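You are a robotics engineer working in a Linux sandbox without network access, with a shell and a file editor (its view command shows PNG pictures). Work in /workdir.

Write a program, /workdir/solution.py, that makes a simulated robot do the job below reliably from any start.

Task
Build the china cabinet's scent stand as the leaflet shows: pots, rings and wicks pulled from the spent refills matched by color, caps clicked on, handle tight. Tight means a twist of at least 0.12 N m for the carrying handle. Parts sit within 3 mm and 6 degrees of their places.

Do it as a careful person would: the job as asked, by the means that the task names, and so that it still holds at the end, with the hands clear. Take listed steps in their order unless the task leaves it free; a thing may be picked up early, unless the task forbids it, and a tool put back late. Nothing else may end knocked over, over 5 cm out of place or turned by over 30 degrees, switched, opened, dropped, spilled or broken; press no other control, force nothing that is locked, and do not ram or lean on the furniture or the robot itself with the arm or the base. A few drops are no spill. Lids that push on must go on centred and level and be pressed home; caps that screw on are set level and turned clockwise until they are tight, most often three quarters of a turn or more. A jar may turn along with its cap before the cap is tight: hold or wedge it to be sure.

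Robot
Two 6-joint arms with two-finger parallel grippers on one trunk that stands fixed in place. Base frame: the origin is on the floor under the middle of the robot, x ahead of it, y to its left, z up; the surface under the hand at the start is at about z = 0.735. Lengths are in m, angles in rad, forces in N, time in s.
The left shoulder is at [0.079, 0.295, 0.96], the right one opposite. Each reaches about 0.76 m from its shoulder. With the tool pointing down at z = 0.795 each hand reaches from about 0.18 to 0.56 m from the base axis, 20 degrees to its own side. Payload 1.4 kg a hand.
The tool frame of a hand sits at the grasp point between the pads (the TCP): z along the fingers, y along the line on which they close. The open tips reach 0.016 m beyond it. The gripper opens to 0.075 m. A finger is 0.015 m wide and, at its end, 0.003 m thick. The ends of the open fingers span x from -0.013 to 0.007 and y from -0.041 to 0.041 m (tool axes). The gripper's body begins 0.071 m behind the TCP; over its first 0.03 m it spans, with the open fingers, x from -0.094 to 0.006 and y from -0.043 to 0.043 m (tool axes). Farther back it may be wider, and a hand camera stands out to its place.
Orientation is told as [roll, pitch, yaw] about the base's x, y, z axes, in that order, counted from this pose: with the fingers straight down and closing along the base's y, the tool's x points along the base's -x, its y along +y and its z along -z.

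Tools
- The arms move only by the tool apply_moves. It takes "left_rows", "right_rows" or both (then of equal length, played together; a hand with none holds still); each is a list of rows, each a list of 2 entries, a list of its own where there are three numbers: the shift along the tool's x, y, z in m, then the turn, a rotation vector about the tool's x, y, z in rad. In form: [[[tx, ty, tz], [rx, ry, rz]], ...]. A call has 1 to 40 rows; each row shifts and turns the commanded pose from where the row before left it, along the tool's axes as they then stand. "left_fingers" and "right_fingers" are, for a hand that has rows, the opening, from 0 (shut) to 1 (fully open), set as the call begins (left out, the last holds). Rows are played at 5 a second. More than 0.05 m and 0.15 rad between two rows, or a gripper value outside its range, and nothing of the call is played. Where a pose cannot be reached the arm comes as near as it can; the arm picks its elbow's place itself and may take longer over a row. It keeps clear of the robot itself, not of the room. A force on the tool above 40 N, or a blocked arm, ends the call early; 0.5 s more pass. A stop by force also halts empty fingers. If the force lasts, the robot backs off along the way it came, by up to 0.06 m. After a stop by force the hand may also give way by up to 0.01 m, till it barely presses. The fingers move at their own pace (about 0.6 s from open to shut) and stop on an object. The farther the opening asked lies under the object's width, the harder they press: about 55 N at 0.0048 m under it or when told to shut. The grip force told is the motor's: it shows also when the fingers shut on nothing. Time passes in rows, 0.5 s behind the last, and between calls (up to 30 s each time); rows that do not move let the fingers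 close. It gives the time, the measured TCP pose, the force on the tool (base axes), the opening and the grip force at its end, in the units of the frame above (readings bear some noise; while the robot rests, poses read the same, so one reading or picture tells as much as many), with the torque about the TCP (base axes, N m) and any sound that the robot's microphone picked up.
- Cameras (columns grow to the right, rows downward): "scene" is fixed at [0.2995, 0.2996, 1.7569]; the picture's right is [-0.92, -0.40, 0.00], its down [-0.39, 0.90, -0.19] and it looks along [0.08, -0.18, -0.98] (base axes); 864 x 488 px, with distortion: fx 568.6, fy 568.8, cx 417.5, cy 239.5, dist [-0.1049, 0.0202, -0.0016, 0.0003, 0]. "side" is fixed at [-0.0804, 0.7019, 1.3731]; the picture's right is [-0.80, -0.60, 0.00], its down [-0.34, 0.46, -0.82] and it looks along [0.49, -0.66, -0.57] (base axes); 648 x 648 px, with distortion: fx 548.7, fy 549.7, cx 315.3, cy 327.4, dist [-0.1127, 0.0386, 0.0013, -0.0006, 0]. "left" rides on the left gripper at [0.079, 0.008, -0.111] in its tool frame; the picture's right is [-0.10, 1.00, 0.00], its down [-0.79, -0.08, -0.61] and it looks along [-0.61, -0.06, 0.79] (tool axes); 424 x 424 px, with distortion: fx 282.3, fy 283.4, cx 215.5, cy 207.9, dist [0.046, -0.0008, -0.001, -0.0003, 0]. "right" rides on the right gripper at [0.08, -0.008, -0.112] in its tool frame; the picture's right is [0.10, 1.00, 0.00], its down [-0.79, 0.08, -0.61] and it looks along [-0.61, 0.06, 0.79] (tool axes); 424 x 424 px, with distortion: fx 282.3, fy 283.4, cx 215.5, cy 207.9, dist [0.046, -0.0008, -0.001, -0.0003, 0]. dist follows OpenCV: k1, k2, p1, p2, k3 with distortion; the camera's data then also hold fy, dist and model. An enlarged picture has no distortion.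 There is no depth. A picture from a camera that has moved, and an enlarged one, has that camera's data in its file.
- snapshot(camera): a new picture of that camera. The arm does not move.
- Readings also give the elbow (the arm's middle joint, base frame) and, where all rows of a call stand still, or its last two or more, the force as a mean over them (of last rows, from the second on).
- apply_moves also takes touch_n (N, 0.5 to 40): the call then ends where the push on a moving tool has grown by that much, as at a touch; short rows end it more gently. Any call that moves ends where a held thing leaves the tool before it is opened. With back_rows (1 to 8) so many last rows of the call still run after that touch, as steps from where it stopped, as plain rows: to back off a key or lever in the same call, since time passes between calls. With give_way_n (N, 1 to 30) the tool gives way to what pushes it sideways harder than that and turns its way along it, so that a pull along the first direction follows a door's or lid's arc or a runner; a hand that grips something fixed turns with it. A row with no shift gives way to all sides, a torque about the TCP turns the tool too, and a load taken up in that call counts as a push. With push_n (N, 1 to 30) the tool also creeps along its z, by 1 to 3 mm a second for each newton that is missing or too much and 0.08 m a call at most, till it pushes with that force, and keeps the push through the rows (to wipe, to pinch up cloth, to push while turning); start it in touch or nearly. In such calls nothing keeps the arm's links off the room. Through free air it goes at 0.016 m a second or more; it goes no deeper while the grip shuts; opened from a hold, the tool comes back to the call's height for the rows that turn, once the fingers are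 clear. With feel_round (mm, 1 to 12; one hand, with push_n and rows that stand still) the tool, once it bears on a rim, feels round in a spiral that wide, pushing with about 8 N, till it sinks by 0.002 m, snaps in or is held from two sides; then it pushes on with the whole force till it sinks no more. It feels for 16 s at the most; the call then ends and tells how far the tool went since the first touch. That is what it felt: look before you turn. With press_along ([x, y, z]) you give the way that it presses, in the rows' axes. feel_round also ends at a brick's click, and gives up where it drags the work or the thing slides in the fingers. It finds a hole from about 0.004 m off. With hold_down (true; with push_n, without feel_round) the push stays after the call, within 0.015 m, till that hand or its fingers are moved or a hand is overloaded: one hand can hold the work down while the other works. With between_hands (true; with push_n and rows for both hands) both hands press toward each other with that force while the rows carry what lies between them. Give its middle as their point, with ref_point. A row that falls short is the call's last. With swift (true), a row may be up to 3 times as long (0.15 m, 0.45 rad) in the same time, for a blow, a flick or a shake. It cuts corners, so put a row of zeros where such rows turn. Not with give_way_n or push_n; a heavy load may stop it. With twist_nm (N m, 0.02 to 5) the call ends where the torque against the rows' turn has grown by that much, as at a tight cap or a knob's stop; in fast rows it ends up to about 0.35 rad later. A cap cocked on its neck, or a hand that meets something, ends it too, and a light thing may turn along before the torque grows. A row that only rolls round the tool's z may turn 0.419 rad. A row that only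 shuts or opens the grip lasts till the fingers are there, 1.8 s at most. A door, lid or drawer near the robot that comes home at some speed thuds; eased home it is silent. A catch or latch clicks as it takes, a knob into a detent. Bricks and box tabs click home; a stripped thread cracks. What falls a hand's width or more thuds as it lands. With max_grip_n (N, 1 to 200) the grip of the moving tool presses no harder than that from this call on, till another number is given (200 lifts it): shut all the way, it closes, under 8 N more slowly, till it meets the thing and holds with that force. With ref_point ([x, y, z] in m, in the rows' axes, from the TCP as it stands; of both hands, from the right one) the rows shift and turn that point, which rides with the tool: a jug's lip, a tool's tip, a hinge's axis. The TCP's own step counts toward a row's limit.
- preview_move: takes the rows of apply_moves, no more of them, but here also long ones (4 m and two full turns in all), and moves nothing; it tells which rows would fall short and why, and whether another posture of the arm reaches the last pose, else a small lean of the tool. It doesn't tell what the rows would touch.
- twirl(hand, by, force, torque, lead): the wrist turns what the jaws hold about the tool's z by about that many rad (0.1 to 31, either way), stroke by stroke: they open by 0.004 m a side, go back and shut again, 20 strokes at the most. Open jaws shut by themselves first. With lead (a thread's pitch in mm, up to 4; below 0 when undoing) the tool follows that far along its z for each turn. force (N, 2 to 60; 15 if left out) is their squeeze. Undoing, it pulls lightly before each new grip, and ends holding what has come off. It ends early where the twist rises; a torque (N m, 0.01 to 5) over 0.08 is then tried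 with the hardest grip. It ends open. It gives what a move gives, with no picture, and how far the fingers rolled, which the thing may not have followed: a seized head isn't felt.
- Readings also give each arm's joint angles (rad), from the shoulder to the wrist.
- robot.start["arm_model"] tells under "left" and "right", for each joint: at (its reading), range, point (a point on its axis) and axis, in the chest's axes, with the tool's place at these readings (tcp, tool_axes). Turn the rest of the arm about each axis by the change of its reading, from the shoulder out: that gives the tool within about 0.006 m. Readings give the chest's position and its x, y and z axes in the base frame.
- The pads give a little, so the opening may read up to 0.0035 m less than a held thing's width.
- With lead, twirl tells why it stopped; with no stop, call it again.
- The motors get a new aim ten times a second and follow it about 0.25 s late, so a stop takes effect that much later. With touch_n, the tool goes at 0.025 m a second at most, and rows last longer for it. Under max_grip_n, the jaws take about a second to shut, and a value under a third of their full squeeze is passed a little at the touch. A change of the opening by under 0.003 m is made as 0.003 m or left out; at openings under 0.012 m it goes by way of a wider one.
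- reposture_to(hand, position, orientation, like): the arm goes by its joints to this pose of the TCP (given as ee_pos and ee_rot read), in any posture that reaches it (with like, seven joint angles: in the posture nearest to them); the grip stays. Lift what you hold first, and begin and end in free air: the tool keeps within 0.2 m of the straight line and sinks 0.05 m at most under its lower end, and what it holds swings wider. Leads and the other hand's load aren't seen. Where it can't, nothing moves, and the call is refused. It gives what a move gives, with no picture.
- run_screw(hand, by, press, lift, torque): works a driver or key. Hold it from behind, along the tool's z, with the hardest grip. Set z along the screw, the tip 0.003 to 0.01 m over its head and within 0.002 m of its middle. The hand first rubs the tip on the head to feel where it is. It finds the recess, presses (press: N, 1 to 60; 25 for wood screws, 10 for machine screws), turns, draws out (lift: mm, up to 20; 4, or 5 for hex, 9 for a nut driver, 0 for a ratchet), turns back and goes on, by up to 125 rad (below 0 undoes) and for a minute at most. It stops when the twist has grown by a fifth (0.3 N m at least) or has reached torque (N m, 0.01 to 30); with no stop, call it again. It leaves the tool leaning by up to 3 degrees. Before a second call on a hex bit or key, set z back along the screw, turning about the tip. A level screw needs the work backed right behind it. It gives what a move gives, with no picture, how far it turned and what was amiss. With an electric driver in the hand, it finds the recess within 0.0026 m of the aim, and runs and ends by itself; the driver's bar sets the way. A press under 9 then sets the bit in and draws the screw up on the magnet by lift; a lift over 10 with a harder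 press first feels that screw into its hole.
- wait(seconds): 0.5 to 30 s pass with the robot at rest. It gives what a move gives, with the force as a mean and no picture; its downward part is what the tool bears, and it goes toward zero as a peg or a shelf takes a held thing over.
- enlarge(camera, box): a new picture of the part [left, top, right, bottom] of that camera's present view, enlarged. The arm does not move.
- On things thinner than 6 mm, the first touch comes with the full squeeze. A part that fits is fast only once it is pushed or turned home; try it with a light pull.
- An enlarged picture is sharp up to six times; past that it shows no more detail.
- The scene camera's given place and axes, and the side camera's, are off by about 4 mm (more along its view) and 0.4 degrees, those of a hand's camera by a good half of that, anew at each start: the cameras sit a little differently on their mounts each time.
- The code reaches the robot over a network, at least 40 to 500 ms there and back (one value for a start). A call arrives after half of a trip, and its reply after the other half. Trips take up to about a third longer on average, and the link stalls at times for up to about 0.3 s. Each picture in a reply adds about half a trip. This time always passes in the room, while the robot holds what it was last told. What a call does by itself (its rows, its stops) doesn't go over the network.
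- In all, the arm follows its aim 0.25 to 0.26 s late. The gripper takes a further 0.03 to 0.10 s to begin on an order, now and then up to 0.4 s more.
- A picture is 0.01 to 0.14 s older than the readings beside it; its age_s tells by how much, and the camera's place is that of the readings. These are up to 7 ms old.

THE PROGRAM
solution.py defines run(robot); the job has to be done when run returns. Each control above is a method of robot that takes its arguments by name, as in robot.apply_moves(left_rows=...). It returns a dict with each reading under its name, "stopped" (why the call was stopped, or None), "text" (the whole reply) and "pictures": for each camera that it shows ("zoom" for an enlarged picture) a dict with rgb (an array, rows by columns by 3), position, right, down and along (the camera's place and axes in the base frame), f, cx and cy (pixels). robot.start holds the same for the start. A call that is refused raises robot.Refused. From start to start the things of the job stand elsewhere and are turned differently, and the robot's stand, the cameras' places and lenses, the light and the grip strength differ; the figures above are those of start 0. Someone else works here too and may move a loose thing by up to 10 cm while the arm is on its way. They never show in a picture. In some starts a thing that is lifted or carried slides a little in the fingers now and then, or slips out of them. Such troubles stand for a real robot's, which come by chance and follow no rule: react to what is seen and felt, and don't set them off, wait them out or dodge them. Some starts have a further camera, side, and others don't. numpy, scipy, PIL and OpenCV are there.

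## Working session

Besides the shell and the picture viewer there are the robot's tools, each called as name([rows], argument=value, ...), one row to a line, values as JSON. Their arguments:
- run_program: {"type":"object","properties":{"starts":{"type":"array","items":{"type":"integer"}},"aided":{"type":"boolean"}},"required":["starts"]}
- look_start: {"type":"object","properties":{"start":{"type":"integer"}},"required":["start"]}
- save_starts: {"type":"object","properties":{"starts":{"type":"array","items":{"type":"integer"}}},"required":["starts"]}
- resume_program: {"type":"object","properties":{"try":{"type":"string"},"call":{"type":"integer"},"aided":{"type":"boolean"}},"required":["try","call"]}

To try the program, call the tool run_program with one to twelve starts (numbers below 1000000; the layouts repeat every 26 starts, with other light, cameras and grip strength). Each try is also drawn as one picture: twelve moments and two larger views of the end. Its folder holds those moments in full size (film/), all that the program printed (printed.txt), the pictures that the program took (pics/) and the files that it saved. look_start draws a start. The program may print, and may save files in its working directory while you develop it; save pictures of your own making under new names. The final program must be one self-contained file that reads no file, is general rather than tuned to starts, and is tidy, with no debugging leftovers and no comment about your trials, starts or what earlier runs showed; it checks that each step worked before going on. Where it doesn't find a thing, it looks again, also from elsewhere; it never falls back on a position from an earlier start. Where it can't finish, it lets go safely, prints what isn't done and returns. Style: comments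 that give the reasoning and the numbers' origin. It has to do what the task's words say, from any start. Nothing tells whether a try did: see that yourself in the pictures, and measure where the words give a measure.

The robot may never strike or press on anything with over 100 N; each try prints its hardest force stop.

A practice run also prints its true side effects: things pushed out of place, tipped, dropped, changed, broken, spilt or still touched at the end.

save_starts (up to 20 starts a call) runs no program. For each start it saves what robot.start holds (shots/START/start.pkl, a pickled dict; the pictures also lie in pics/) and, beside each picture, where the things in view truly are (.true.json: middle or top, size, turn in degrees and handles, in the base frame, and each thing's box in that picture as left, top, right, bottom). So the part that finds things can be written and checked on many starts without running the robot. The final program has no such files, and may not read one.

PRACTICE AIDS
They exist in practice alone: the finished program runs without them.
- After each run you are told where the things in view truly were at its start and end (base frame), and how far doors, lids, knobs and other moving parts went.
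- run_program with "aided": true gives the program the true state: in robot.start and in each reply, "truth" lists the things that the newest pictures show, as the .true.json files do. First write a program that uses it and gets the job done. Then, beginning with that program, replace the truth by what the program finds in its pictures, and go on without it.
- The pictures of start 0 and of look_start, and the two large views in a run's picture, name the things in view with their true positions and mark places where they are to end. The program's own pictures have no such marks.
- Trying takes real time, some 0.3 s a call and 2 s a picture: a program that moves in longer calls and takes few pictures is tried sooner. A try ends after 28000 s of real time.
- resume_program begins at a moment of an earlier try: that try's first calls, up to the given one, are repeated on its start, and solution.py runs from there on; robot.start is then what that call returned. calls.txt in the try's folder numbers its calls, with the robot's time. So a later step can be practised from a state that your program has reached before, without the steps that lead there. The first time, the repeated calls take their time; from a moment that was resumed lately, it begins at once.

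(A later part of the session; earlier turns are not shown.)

```bash
cd /workdir; ls; ls dev src; cat tmp/scen.txt; wc -l src/*.py solution.py dev/final_b.py
```

```text
__pycache__
dev
pics
runs
shots
solution.py
src
src_v1
src_v2
src_v3
src_v4
src_v5
src_v6
src_v6b
src_v7
start0
tmp
dev:
aid.py
b.sh
base.py
cal.pkl
cl.py
e1.py
e10.py
e11.py
e12.py
e2.py
e3.py
e30.py
e31.py
e32.py
e33.py
e34.py
e35.py
e36.py
e37.py
e4.py
e5.py
e6.py
e7.py
e8.py
e9.py
ed.py
final_a.py
final_b.py
fix.pkl
full.py
g1.py
g2.py
g3.py
kin.py
lay.py
lg.py
mkres.py
mock.py
mont.py
ov.py
overs.pkl
p1.py
p10.py
p2.py
p3.py
p4.py
p40.py
p5.py
p6.py
p7.py
p8.py
p9.py
parts.pkl
q1.py
q10.py
q11.py
q12.py
q13.py
q14.py
q15.py
q16.py
q2.py
q20.py
q3.py
q30.py
q31.py
q32.py
q33.py
q34.py
q35.py
q36.py
q37.py
q38.py
q4.py
q40.py
q41.py
q42.py
q43.py
q44.py
q45.py
q46.py
q47.py
q48.py
q49.py
q5.py
q50.py
q51.py
q52.py
q6.py
q7.py
q8.py
q9.py
rc.py
show.py
sv.py
tidy.py
tops.py
v2.py
vis.py
way104.pkl
xb.py

src:
a_base.py
b_models.py
c_room.py
d_arm.py
e_sight.py
f_plan.py
g_job.py
header.txt
['t3',(0,0),(-22,0),(180,0),(35,0),(8,0),(150,0),(-12,0),(20,0)]
   430 src/a_base.py
   240 src/b_models.py
   233 src/c_room.py
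   243 src/d_arm.py
   329 src/e_sight.py
   240 src/f_plan.py
   654 src/g_job.py
  2498 solution.py
  2317 dev/final_b.py
  7184 total
```

```bash
cd /workdir; cat dev/e37.py; cat dev/b.sh; cat src/header.txt
```

```text
import os,glob
def scenario(tag,n):
    for i in range(999):
        try: os.mkdir(f'/workdir/tmp/{tag}_{i}');return i%n
        except FileExistsError: pass
def restored(robot):
    class U2(pickle.Unpickler):
        def persistent_load(s,k): return SOLIDS.get(k)
        def find_class(s,m,n):
            if n in globals() and not m.startswith(('numpy','builtins','copyreg','collections','scipy')): return globals()[n]
            return super().find_class(m,n)
    C=pickle.load(open('/workdir/tmp/resumes.pkl','rb'))
    key=min(C,key=lambda k:abs(C[k][0]-robot.start['t']));print('SCEN from',key,C[key][0],robot.start['t'])
    eyes,=U2(io.BytesIO(C[key][1])).load()
    job=Job.__new__(Job);job.arms=eyes.arms;job.room=eyes.room;job.eyes=eyes;job.robot=robot;JOB[:]=[job]
    eyes.robot=robot;job.room.refuted=[];job.stale=True;job.trying=job.seat=None
    for a in job.arms: a.robot=robot
    for t in job.room.things+job.room.missing: t.contents=[]
    job.arms[0].call('wait',seconds=.5)
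    return job
def topple(job,theta,dy):
    job.advance()
    while not job.busy(): job.advance()
    arm=job.busy()[0];d=heading(np.pi+theta*DEG);foot=arm.pose(arm.held.p)
    print('SCEN topple',theta,dy,'foot',foot)
    arm.go(arm.pose.moved(np.r_[0,dy,MAT_Z+.006-foot[2],cross(UP,d)*19*DEG],foot),.008)
    thing=arm.thing;arm.thing=None
    arm.play(arm.line(arm.aim+UP*.0,.01)+arm.line(arm.aim+UP*.04,.01),.075)
    arm.thing=thing
    try: arm.grip(0)
    except Trouble: pass
    print('SCEN lies',tr(job.robot,'handle',cam='scene'))
    job.recover()
    h=[t for t in job.room.loose if t.solid is HANDLE]
    print('SCEN seen',h and (h[0].middle,h[0].pose.z))
def main(robot):
    global Job
    job=restored(robot);S=eval(open('/workdir/tmp/scen.txt').read())
    topple(job,*S[scenario(S[0],len(S)-1)+1])
    pick=Job.pick
    def pick2(j,arm,thing,tool,errand):
        pick(j,arm,thing,tool,errand)
        if arm.thing: print('SCEN lifted',thing,'at',round(arm.held.inv().p[2],3),'believed tilt',round(np.arccos((arm.pose@arm.held).z[2])/DEG),tr(robot,'handle',cam=arm.name))
    Job.pick=pick2
    real=Job;LIMIT[:]=[500,3000]
    class Job:
        clasp=real.clasp
        def __new__(c,r): return job
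    run_job(robot)
#!/bin/bash
# experiment build: library + helpers + given experiment files
cd /workdir; cat src/[a-g]_*.py dev/xb.py $(for f in "$@"; do echo dev/$f; done) > solution.py; python3 -m py_compile solution.py
"""Builds the china cabinet's scent stand in the leaflet's order: pots, wicks, caps, handle.

Seeing: the scene camera surveys the table, and models of the parts are matched to its picture.
Before every grasp and every insertion the hand's own camera looks again, at the part and at the
stand, because the motors' readings are some millimetres and degrees off.

Planning: each part is planned backward from its seat, with a model of the arms and the room.
A part that lies on its side is first stood up, or laid where a hand can stand it up.

Checking: a pot or a wick is looked at where it was left, a cap has to be heard to snap on, and the
handle has to stop the wrist twice. After any setback the hands withdraw, the table is surveyed
anew, and the work goes on from what is seen.
"""
```

```bash
cd /workdir; cat src/g_job.py
```

```text
# -------------------------------------------------------------------- the job

# Heights of a part's foot: the wick's over the refill's and the pot's, the handle's over the plate before it is turned.
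WICK_IN_REFILL, WICK_IN_POT, HANDLE_ON_STUD = 0.005, 0.008, 0.007
SIDE_GRIP = Pose(UP * 0.018, hand_down(np.pi, np.pi / 2))  # the helping hand on a refill's body
ORDER = ("yellow", "purple", "red", "green")  # the far rings first, so that no hand reaches over a part
TIGHT = 0.12  # N m, as the task asks
HANDLE_OPENING = 0.046  # 9 mm a side round the knob, to go back for the next stroke
THREAD = 4  # turns of 1 mm each, as the stud shows them
# The lean that suits each part's seat best, and the most it may have. At 10 degrees the push on
# a cap passes through the wrist's soft joint instead of bending it. Beyond 33 the handle's
# foot is out of the hand camera's view.
SEAT_LEANS = {POT: (17, 52), REFILL: (23, 52), WICK: (23, 52), BOTTLE: (20, 52), CAP: (10, 33), HANDLE: (20, 33),
              CAPPED: (17, 52)}

SETBACKS = Trouble, ValueError, cv2.error  # the last two come of a picture with too little in it to work on


class Job:
    """The steps of the work. Each raises Trouble where its check fails."""

    def __init__(self, robot):
        self.arms = Arm(robot, "left"), Arm(robot, "right")
        self.arms[0].other, self.arms[1].other = self.arms[::-1]
        self.room = Room()
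        self.eyes = Eyes(robot, self.room, self.arms)
        self.stale = True  # whether things may have moved since the last survey
        self.trying = None  # the tool's pose for the grasp or the seat that is under way
        self.seat = None  # where the part goes that is being put on the stand
        note('job', self)

    # ---- getting about

    def travel(self, arm, target, opening=None):
        goal = arm.joints_for(target) if isinstance(target, Pose) else target
        if goal is None:
            raise Trouble(f"out of the {arm.name} arm's reach")
        if opening is not None and abs(opening - arm.width) > 0.004:
            arm.grip(opening)
        way = Space(self.room, arm).route(arm.q, goal, arm.width, arm.load)
        if way is None:
            raise Trouble(f"no clear way for the {arm.name} arm")
        arm.follow(way, 0.75 if arm.thing else 1)

    def park(self, arm):
        """Out of the way; what the hand holds stays as upright as it is."""
        if not arm.parked:
            pitch = np.clip(arm.q[1:4].sum() - arm.rest[1:3].sum(), Q_LOW[3], Q_HIGH[3])
            self.travel(arm, np.r_[arm.rest[:3], pitch, arm.q[4:]] if arm.thing else arm.rest)

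    def viewpoint(self, arm, target, yaw, lean, back, height):
        """Takes the open hand over a point, as near to it as the arm reaches."""
        self.park(arm.other)
        out = np.arctan2(*(target - arm.base)[[1, 0]])
        R = turn(heading(out + np.pi / 2) * -lean) @ hand_down(out + yaw)
        places = [Pose(target - heading(out) * (back + more) + UP * height, R) for more in np.arange(0, 0.4, 0.02)]
        self.travel(arm, next((p for p in places if arm.joints_for(p, 0.03) is not None), places[0]), FULL_OPENING)

    def calibrate(self, arm):
        """Six looks at the bare stand, with the wrist turned differently each time."""
        stand, views, found = self.room.stand, [], 0
        for yaw, lean, back in ((0, 0.15, 0.06), (0.9, 0, 0.09), (1.5, 0.1, 0.1), (0, 0.55, 0.12), (-0.9, 0, 0.09),
                                (-1.5, 0.1, 0.1)):
            self.viewpoint(arm, stand.p, yaw, lean, back, 0.17)
            views.append(arm.look())
            if len(views) in (1, 3):
                arm.find_fingers(views)
            found += arm.locate(views[-1], stand_edges, stand, start=lambda v, p: ring_shift(v, stand, p)) is not None
        note('cal', arm, found, views)
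        if found < 4:
            raise Trouble(f"the {arm.name} hand's camera does not find the stand")
        arm.grey = self.eyes.mat_grey(views[0])

    def survey(self):
        """Finds all loose things anew, with the arms out of the scene camera's view."""
        room = self.room
        for arm in self.arms:
            if room.leaflet:
                self.park(arm)
            elif not arm.parked:  # the hands start well above everything and go up and out from there
                arm.follow(np.linspace(arm.q, arm.rest, 30))
        top = self.eyes.overview()
        if room.leaflet:
            self.eyes.check_stand(top)
        else:
            self.eyes.find_fixtures(top)
        if not self.busy():  # what a hand holds may be meant for one of the pots
            self.eyes.check_pots(top)
        room.missing += [t for t in room.loose if not t.perched]
        room.loose = [t for t in room.loose if t.perched]
        self.eyes.find_parts(top)
        if room.missing:
            self.eyes.find_parts(self.eyes.overview(), on_stand=any(t.pose for t in room.missing))
        self.stale = False
        note('survey', self)

    def seek(self, solid, colour=None):
        """The loose things of a kind; if the scene camera shows none, the hands go looking."""
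        def found():
            return [t for t in self.room.loose if t.solid is solid and colour in (None, t.colour)]

        for arm, y in product(self.arms, (0.05, 0.3)):
            if not found() and not arm.thing:
                self.viewpoint(arm, self.room.mat([0, arm.side * y, 0]), 0, -0.3, 0.05, 0.25)
                self.eyes.find_parts(from_above(arm.look()))
        if not found():
            raise Trouble(f"the {Thing(solid, None, colour)} is nowhere to be seen")
        return found()

    # ---- taking and setting down

    def fetch(self, things, seat, errand, under=()):
        """Takes the handiest of these things, for its seat or for a move toward it."""
        best, most = np.array(SEAT_LEANS[things[0].solid]) * DEG
        leans = [(4 * (lean - best) ** 2, lean) for lean in LEANS if abs(lean) <= most]
        for thing in sorted(things, key=lambda t: min(norm(t.middle - arm.base) for arm in self.arms) - t.upright):
            move = Planner(self.room, self.arms, thing, under).first_move(seat, leans)
            if move:
                way, tool = move
                note('plan', self, thing, way, tool)
                if way.rest:
                    errand = partial(self.set_down, rest=way.rest)
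                return self.pick(way.arm, thing, tool, errand)
        for thing in things:
            stroke = not thing.upright and Planner(self.room, self.arms, thing).raking()
            if stroke:
                return self.rake(thing, *stroke)
        raise Trouble(f"the {things[0]} is out of reach")

    def rake(self, thing, arm, tool, stroke):
        """Lays the fingers on a thing with a newton or two and draws it toward the robot."""
        expected, self.stale = thing.middle, True
        self.park(arm.other)
        self.travel(arm, tool + (UP * 0.025 + stroke), RAKE_OPENING)
        with suppress(Trouble):  # the fingers may hide too much of it
            self.eyes.inspect(arm, thing)
        tool = tool + flat(thing.middle - expected)
        note('rake', arm.name, thing, expected, thing.middle, tool.z)
        arm.go(tool + UP * 0.025, 0.01)
        arm.go(tool + UP * -0.008, 0.006)
        arm.shift(stroke, 0.006)
        arm.shift(UP * 0.035)

    def pick(self, arm, thing, tool, errand):
        """Takes a thing from the table, unless a close look calls for another plan."""
        expected, self.trying = copy.copy(thing), tool
        perched, thing.perched = thing.perched, False
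        least, most, opening = jaws_for(thing.solid, thing.pose.inv() @ tool)
        self.park(arm.other)
        self.travel(arm, tool.back(STAND_OFF), opening)
        self.eyes.inspect(arm, thing)
        self.eyes.check_colour(thing)
        was, now = (pose(UP * expected.pose.inv()(tool.p)[2]) for pose in (expected.pose, thing.pose))
        # The grasp follows the thing; a lying one in its whole turn, or at need in its heading only.
        axes = expected.pose.z, thing.pose.z
        turns = [EYE] if thing.upright else [swing(*axes), swing(*map(flat, axes))]
        options = []
        for (cost, R), spin, less in product(enumerate(turns), span(8 * DEG, 4 * DEG), (0, 0.003)):
            option = tool.moved(np.r_[now - was, turn_of(turn(UP * spin) @ R)], was).back(less)
            tips = option(whole_hand(FINGER_CORNERS, [ZERO], opening))
            rise = max((self.room.ground(tips, 0.005) + 0.0025 - tips[:, 2]).max(), 0)
            options.append((0.3 * cost + 10 * abs(spin) + 500 * less + 100 * rise, option + UP * rise))
        _, tool = plan_pick(Space(self.room, arm, [thing]), options, opening)
        if tool is None or thing.colour != expected.colour or angle_between(thing.pose.z, expected.pose.z) > 45 * DEG:
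            note('replan', thing, tool is None)
            self.room.shunned.append(self.trying)
            return
        self.close_in(arm, tool)
        if thing.solid is WICK and not thing.upright:  # it is so thin that the tips have to bear on the ground
            arm.shift(UP * -0.010, 0.004)
        self.stale = True
        self.clasp(arm, thing, errand, least, most)
        self.room.loose.remove(thing)
        thing.away = True
        arm.shift(UP * (ENTRY[thing.solid][1] if perched else LIFT), 0.012)

    @staticmethod
    def close_in(arm, tool):
        arm.go(tool.back(0.025))
        arm.go(tool, 0.01)
        arm.settle(tool, 1.0 * MM, tries=3)

    @staticmethod
    def clasp(arm, thing, errand, least, most):
        """Shuts the fingers and checks their opening, which the pads' give puts up to 3.5 mm off."""
        held = arm.pose.inv() @ thing.pose
        arm.grip(0)
        note('clasp', None, arm, thing, held)
        if not least - 0.004 < arm.width < most + 0.004:
            raise Trouble(f"the fingers shut to {arm.width / MM:.1f} mm on the {thing}")
        if arm.width < least + 0.002:  # the pads have brought its axis midway between them
            at = held.inv().p[2] * UP
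            R = swing(held.z, held.z * [1, 0, 1]) @ held.R
            held = Pose(held(at) * [1, 0, 1] - R @ at, R)
        arm.thing, arm.held, arm.errand, arm.setbacks = thing, held, errand, 0

    def let_go(self, arm, more=0.013):
        arm.thing, self.stale = None, True
        arm.grip(arm.width + more)
        arm.shift(-STAND_OFF * arm.pose.z, 0.015)

    def set_down(self, arm, rest):
        """Carries the tool to `rest` and there sets the held thing on the ground."""
        thing = arm.thing
        self.park(arm.other)
        self.travel(arm, rest + UP * 0.03)
        if (rest @ arm.held).z[2] > 0.9:
            self.eyes.in_hand(arm)
            level = rest.moved(np.r_[ZERO, turn_of(swing((rest @ arm.held).z, UP))], rest.p)
            if plan_place(Space(self.room, arm), [(0, level + UP * 0.002)], *arm.load)[1]:
                rest = level
        skin = (rest @ arm.held)(thing.solid.skin)
        rest = rest + UP * (self.room.ground(skin) - skin[:, 2]).max()
        arm.go(rest + UP * 0.008, 0.01)
        arm.go(rest + UP * -0.003, 0.004)
        thing.pose = rest @ arm.held + flat(arm.pose.p - rest.p)
        self.room.loose.append(thing)
        self.let_go(arm)
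        note('down', self, arm, thing)

    def put_aside(self, arm):
        """Sets the held thing down on any free spot: standing, or else the way it hangs."""
        thing, planner = arm.thing, Planner(self.room, self.arms, arm.thing)
        hanging = Pose(R=(arm.pose @ arm.held).R)
        hanging = hanging + -(flat(hanging.z) * thing.solid.height / 2 + UP * hanging(thing.solid.skin)[:, 2].min())
        level = lying(thing.solid, ZERO, 0, thing.solid.height / 2)
        level = [level.spun(spin) for spin in SPINS if abs((level.spun(spin) @ arm.held.inv()).R[2, 1]) < 0.12]
        for poses in ([Pose()] * (thing.solid is not WICK), level, [hanging]):
            def there(spot):
                options = [option for pose in poses for option in round_axis(Pose(spot), pose @ arm.held.inv())]
                return plan_place(planner.spaces[arm], options, *arm.load)

            _, rest = cheapest(planner.spots(arm), there, 2)
            if rest:
                return self.set_down(arm, rest)
        raise Trouble(f"no room to set the {thing} down")

    # ---- putting a part on the stand

    def insert(self, arm, seat, under=(), spins=SPINS, slants=(0,)):
        """Lowers the held part on to its seat. Where it stops on the rim instead, it is lifted and
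        tried a little nearer or farther, the direction that one camera judges worst."""
        entry, hover = ENTRY[arm.thing.solid]
        self.park(arm.other)
        options = [(12 * abs(slant), tool.moved(np.r_[ZERO, slant * tool.R[:, 1]], seat(UP * 0.85 * entry)))
                   for _, tool in round_axis(seat, arm.held.inv(), spins) for slant in slants]
        _, tool = plan_place(Space(self.room, arm, under), options, *arm.load, hover)
        if tool is None:
            raise Trouble(f"held like this, the {arm.thing} can't be brought to its place")
        self.seat, self.trying, seat = seat, tool, tool @ arm.held
        self.travel(arm, tool + hover * seat.z)
        self.eyes.sight_stand(arm)
        for offset in np.array([0, 0, 2, -2, 4, -4]) * MM:
            if not self.eyes.in_hand(arm):
                raise Trouble(f"the {arm.thing} has shifted in the fingers")
            aim = seat + offset * unit(flat(tool.R[:, 0]))
            above = aim.back(-entry - 0.005) @ arm.held.inv()
            arm.go(above, 0.01)
            self.eyes.sight_stand(arm)
            arm.settle(above, point=arm.held.p)
            note('above', self, arm, aim)
            height = self.lower(arm, aim, entry - np.array([0, 4, 8, 13]) * MM)
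            note('lowered', self, arm, aim, height)
            if height < entry - 4 * MM:
                return aim
            arm.shift(UP * max(hover - entry, 0.02), 0.01)
        raise Trouble(f"the {arm.thing} does not go in")

    @staticmethod
    def lower(arm, seat, heights):
        """Lowers the held part's foot step by step down the seat's axis; tells how high it stays."""
        def foot():
            return seat.inv()(arm.pose(arm.held.p))

        level = foot()[2]
        for height in heights:
            arm.shift(seat.R @ (UP * (height - level) - 0.5 * flat(foot())), 0.006)
            level = height
        return foot()[2]

    def leave(self, arm, seat):
        arm.thing.pose = seat
        self.room.built.append(arm.thing)
        self.let_go(arm)

    def check_seated(self, arm, thing):
        """Looks from outside whether a part that was let go sits home."""
        seat = thing.pose
        self.eyes.sight_stand(arm)
        self.room.built.remove(thing)
        self.room.loose.append(thing)
        thing.perched = True
        self.eyes.inspect(arm, thing, 3 * DEG)
        note('left', self, arm, thing, seat)
        # A pot on its ring's rim is 7 mm too high; the camera tells heights to 2 or 3 mm.
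< truncated lines 298-354 >
...[arm].cloud[:, :2]).min(1)
        costs = 15 * np.maximum(-0.03 - places[:, 0], 0) + 15 * np.maximum(0.06 - clear, 0) + 5 * places[:, 2]

        def surcharge(option):
            place, yaw, tilt = option
            bottle = Pose(place, turn(UP * -arm.side * yaw * DEG) @ turn([0, -tilt * DEG, 0]))
            mine = bottle.spun(np.pi / 2 - np.arctan2(facing[1], facing[0])) @ held.inv()
            theirs = bottle @ SIDE_GRIP
            stations = [(arm, mine + 0.085 * bottle.z, 0.04, None), (arm.other, theirs.back(STAND_OFF), 0.065, None),
                        (arm, mine, 0.04, (REFILL, held)), (arm.other, theirs, 0.065, None)]
            postures = list(takewhile(lambda q: q is not None, (s[0].joints_for(s[1], 0.05) for s in stations)))
            if len(postures) < len(stations):
                return NOTHING
            gap = min(spaces[s[0]].gap(q, *s[1:]) for q, s in zip(postures, stations))
            return sum(map(awkwardness, postures)) / 2 + narrowness(gap - 0.015), (mine, theirs)

        options = [(cost + (tilt * DEG) ** 2, (place, yaw, tilt)) for cost, place in zip(costs, room.mat(places))
                   for yaw in (70, 90, 110) for tilt in (0, 15, 30)]
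        _, meeting = cheapest(options, surcharge)
        if meeting is None:
            raise Trouble("the hands have no room to meet")
        return meeting

    def pull_wick(self, arm):
        """Hands the bottle to the helper and draws the wick out: 56 mm of it are inside, so 85 mm clear the neck."""
        refill, helper = arm.thing, arm.other
        self.park(helper)
        if not self.eyes.in_hand(arm):
            self.check_bottle(arm)
        mine, theirs = self.plan_meeting(arm, arm.held)
        side_grip = (mine @ arm.held).inv() @ theirs
        self.travel(arm, mine)
        self.eyes.in_hand(arm)
        refill.pose = expected = arm.pose @ arm.held
        self.travel(helper, (expected @ side_grip).back(STAND_OFF), 0.068)
        self.eyes.inspect(helper, refill, 2 * DEG)
        refill.pose = expected + (refill.pose(side_grip.p) - expected(side_grip.p))
        self.close_in(helper, refill.pose @ side_grip)
        errand = partial(self.take_back, meeting=helper.q, grip=arm.held.inv())
        self.clasp(helper, refill, errand, LOW_GRIPS[REFILL][1], LOW_GRIPS[REFILL][1])
        start, arm.heard = arm.pose.p, ""
        try:
            arm.shift(0.085 * refill.pose.z, 0.006)
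        finally:
            note('pull', self, arm)
            if "pop" in arm.heard or not (arm.lost or helper.lost or norm(arm.pose.p - start) < 0.06):
                self.part(arm)

    def part(self, arm):
        """From here on the refill is two things, of which this hand has the wick."""
        refill = arm.thing
        refill.solid = BOTTLE
        arm.thing, arm.errand, arm.setbacks = Thing(WICK, refill.pose, refill.colour), self.insert_wick, 0
        arm.held = arm.held @ Pose(UP * WICK_IN_REFILL)

    def check_bottle(self, arm):
        """A refill that doesn't show in the hand may be down to its bare wick."""
        refill, held, setbacks = arm.thing, arm.held, arm.setbacks
        self.part(arm)
        if self.eyes.in_hand(arm):
            self.room.missing.append(refill)
            raise Trouble(f"the {refill} has fallen off its wick")
        refill.solid = REFILL
        arm.thing, arm.held, arm.errand, arm.setbacks = refill, held, self.pull_wick, setbacks
        raise Trouble(f"the {refill} has shifted in the fingers")

    def take_back(self, helper, meeting, grip):
        """The helper's level hold can't set the bottle down, so the other hand takes it by its top."""
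        bottle, arm = helper.thing, helper.other
        grip, width = Pose(UP * GRIPS[bottle.solid][0], grip.R), GRIPS[bottle.solid][1]
        there = helper.true_at(meeting) @ helper.held @ grip
        self.travel(arm, there.back(STAND_OFF) + UP * 0.02, jaws_for(bottle.solid, grip).opening)
        self.travel(helper, meeting)
        self.eyes.in_hand(helper)
        bottle.pose = expected = helper.pose @ helper.held
        arm.go((expected @ grip).back(STAND_OFF))
        self.eyes.inspect(arm, bottle, 4 * DEG)
        self.close_in(arm, bottle.pose @ grip)
        self.clasp(arm, bottle, self.put_back if bottle.solid is BOTTLE else self.pull_wick, width, width)
        self.let_go(helper, 0.025)

    def put_back(self, arm):
        """Stands a refill where and how it stood, or as nearly so as there is room for."""
        self.park(arm.other)
        options = [(min(20 * spin ** 2, 20) + 100 * norm(shift), (arm.thing.home + shift).spun(spin) @ arm.held.inv())
                   for spin in span(np.pi, 8 * DEG) for shift in [ZERO, *(0.025 * spokes(6))]]
        _, rest = plan_place(Space(self.room, arm), options, *arm.load)
        if rest is None:
            return self.put_aside(arm)
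        refill = arm.thing
        self.set_down(arm, rest)
        refill.away = False

    # ---- the handle

    def plan_stroke(self, arm, held, seat):
        """The longest clockwise turn that the arm can give the handle, as spins from first to last."""
        space, spins = Space(self.room, arm, [self.room.placed(HANDLE)], other=False), np.arange(360, -360, -6) * DEG
        tools = [seat.spun(spin) @ held.inv() for spin in spins[:60]]
        postures = [arm.joints_for(tool, 0.08) for tool in tools]
        free = [q is not None and space.gap(q, tool, HANDLE_OPENING) > 0.004 for q, tool in zip(postures, tools)] * 2
        runs = [(next((n for n in range(36) if not free[i + n]), 36), i) for i in range(60)]
        length, first = max(runs)
        return spins[first:first + length]

    def start_handle(self, arm):
        """Sets the handle on the stud. From then on it is never lifted: the stand would come along."""
        seat = self.room.stand + UP * HANDLE_ON_STUD
        spins = self.plan_stroke(arm, arm.held, seat)
        if len(spins) < 8:
            raise Trouble("no room to turn the handle")
        self.insert(arm, seat, spins=spins[:max(len(spins) // 3, 4)])  # enough choice to look between two pots
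        arm.thing.pose = seat
        self.room.built.append(arm.thing)
        arm.thing = None
        self.screw(arm, arm.held.inv(), spins)

    def resume_handle(self):
        """Takes hold of the handle where it stands on the stud."""
        seat = self.room.placed(HANDLE).pose
        grips = [grip_pose(HANDLE, lean) for lean in LEANS[1:7]]
        plans = [(self.plan_stroke(arm, grip.inv(), seat), arm, grip) for arm in self.arms for grip in grips]
        spins, arm, grip = max(plans, key=lambda plan: min(len(plan[0]), 25) + 5 * plan[2].z[2] ** 2)
        if len(spins) < 8:
            raise Trouble("no room to turn the handle")
        tool = seat.spun(spins[len(spins) // 2]) @ grip
        self.park(arm.other)
        self.travel(arm, tool.back(STAND_OFF), HANDLE_OPENING)
        self.eyes.sight_stand(arm)
        self.close_in(arm, tool)
        arm.grip(0)
        if arm.width < 0.002:  # it has fallen off
            handle, self.room.turns = self.room.placed(HANDLE), 0.0
            self.room.built.remove(handle)
            self.room.missing.append(handle)
        self.regrip_handle(arm)
        self.screw(arm, grip, spins)

    @staticmethod
    def regrip_handle(arm):
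        arm.grip(0)
        if abs(arm.width - GRIPS[HANDLE][1]) > 0.004:
            raise Trouble("the fingers miss the handle")

    def screw(self, arm, grip, spins):
        """Turns the handle stroke by stroke, until it twice stops a twist well over the one asked for."""
        room, seat, stops = self.room, self.room.placed(HANDLE).pose, 0

        def spin_now():
            R = seat.R.T @ (arm.pose @ grip.inv()).R
            return spins.mean() + (np.arctan2(R[1, 0], R[0, 0]) - spins.mean() + np.pi) % (2 * np.pi) - np.pi

        def reading(spin):
            q = arm.joints_for(seat.spun(spin) @ grip, -0.1)
            if q is None:
                raise Trouble("the handle is out of reach")
            return forward(arm.base, q)[0]

        def aims(last, step, rise):
            first = spin_now()
            return [reading(spin) + offset + UP * (rise - min(room.turns, THREAD) * MM)
                    for spin in np.linspace(first, last, int(abs(first - last) / step) + 2)[1:]]

        offset = arm.aim.p - reading(spin_now()).p  # with the few newtons down that keep the thread engaged
        last_turn = room.turns + 7
        while room.turns < last_turn:
            first = spin_now()
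            try:
                # Slowly toward the end, as the arm runs on for a quarter of a second after a stop.
                step = 0.125 if room.turns < THREAD - 1 else 0.06
                arm.play(aims(spins[-1], step, 0), twist_nm=TIGHT * (1.6 + 0.4 * stops))
                stops = 0
            except Trouble as stop:
                if "torque" not in str(stop):
                    raise
                stops = 1 if first - spin_now() > 0.6 else stops + 1
            room.turns += (first - spin_now()) / (2 * np.pi)
            note('stroke', self, arm, room.turns * 2 * np.pi, stops)
            if stops == 2 and room.turns < THREAD - 1:
                raise Trouble("the handle jams")
            if stops == 2:
                room.tight = True
                return self.let_go(arm)
            arm.grip(HANDLE_OPENING)
            arm.play(aims(spins[0], 0.135, 0.004))
            self.regrip_handle(arm)
        raise Trouble("the handle does not come tight")

    # ---- the order of work

    def undone(self):
        """The steps that are still open, in the leaflet's order, and last the bottles that have fallen or strayed."""
        room = self.room
        steps = [(solid, colour) for solid in (POT, WICK, CAP) for colour in ORDER]
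        bottles = [t for t in room.loose + room.missing if t.solid is BOTTLE]
        strays = [(BOTTLE, t.colour) for t in bottles if t.away or not t.upright]
        return [step for step in steps if not room.placed(*step)] + [(HANDLE, None)] * (not room.tight) + strays

    def busy(self):
        """The arms that hold something; a wick goes first, as its hand has to take the bottle back."""
        return sorted((arm for arm in self.arms if arm.thing), key=lambda arm: arm.thing.solid is not WICK)

    def advance(self):
        """Does the next piece of work; False when there is none."""
        room = self.room
        for arm in self.busy():
            arm.errand(arm)
            return True
        if self.stale:
            self.survey()
        for arm in self.arms:
            if arm.grey is None:
                self.calibrate(arm)
        if not self.undone():
            return False
        solid, colour = self.undone()[0]
        pot, wick = room.placed(POT, colour), room.placed(WICK, colour)
        about = [t.solid for t in room.loose + room.missing if t.colour == colour]
        if solid is BOTTLE:
            self.fetch(self.seek(BOTTLE, colour), self.seek(BOTTLE, colour)[0].home, self.put_back)
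        elif solid is POT:
            self.fetch(self.seek(CAPPED if CAPPED in about else POT, colour), room.ring(colour), self.seat_pot)
        elif solid is WICK and WICK in about:
            self.fetch(self.seek(WICK, colour), pot.pose + UP * WICK_IN_POT, self.insert_wick, [pot])
        elif solid is WICK:
            self.fetch(self.seek(REFILL, colour), pot.pose, self.pull_wick, [pot])
        elif solid is CAP:
            self.fetch(self.seek(CAP), pot.pose + UP * CAP_ON_POT, self.cap_pot, [pot, wick])
        elif room.placed(HANDLE):
            self.resume_handle()
        else:
            self.fetch(self.seek(HANDLE), room.stand + UP * HANDLE_ON_STUD, self.start_handle)
        return True

    def recover(self):
        """Gets the hands clear after a setback and looks what has moved. What is still held gets
        one more chance in that grip; then it is set down, to be taken anew."""
        self.stale = True
        self.room.shunned += [self.trying] if self.trying else []
        self.arms[0].call("wait", seconds=0.5)
        for arm in self.arms:
            thing, lost = arm.thing, arm.lost
            if lost or thing and thing is arm.other.thing and not arm.other.lost and arm.width > arm.other.width:
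                arm.thing = None
            if lost and arm.other.thing is not thing:
                thing.pose = arm.pose @ arm.held
                over_seat = self.seat is not None and norm(flat(thing.pose.p - self.seat.p)) < 0.006
                thing.perched = over_seat and thing.solid is not HANDLE
                if thing.perched:  # it has fallen straight on to its seat, if it is anywhere on the stand
                    thing.pose = self.seat
                (self.room.loose if thing.perched else self.room.missing).append(thing)
        for arm in sorted(self.arms, key=lambda arm: arm.thing is not None):
            if not arm.parked:
                self.withdraw(arm)
        for arm in self.busy()[:1]:
            arm.setbacks += 1
            if arm.setbacks > (3 if arm.thing.solid in (WICK, BOTTLE) else 1):  # these two are awkward to take anew
                arm.errand = self.put_back if arm.thing.solid is REFILL and arm.setbacks == 2 else self.put_aside
        self.survey()

    @staticmethod
    def withdraw(arm):
        """An empty hand opens and backs out; a full one goes straight up."""
        steps = [0.02 * UP] * 3
        if not arm.thing:
            arm.grip(min(arm.width + 0.015, FULL_OPENING) if arm.width > 0.002 else 0.04)
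            steps = [-0.05 * arm.pose.z, 0.05 * UP]
        for step in steps:
            if arm.joints_for(arm.pose + step, 0.02) is not None:
                arm.shift(step)

    def give_up(self):
        """Sets down what the hands still hold and gets them clear."""
        for arm in self.arms:
            for errand in (self.put_back, self.put_aside):
                with suppress(*SETBACKS):
                    if arm.thing and (arm.thing.solid in (REFILL, BOTTLE) or errand == self.put_aside):
                        errand(arm)
            with suppress(*SETBACKS):
                self.park(arm)


def run(robot):
    job, fewest, tries = Job(robot), np.inf, 0
    while tries < 32:  # a step takes two to eight pieces of work if all goes well
        tries += 1
        try:
            if not job.advance():
                print("The scent stand is built.")
                return
        except SETBACKS as trouble:
            print(f"Setback: {trouble}.")
            tries += 1
            try:
                job.recover()
            except SETBACKS as trouble:
                print(f"Setback: {trouble}.")
        if len(job.undone()) < fewest:
            fewest, tries, job.room.shunned, job.room.refuted = len(job.undone()), 0, [], []
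    job.give_up()
    print("Not done:", ", ".join(str(Thing(solid, None, colour)) for solid, colour in job.undone()))
```

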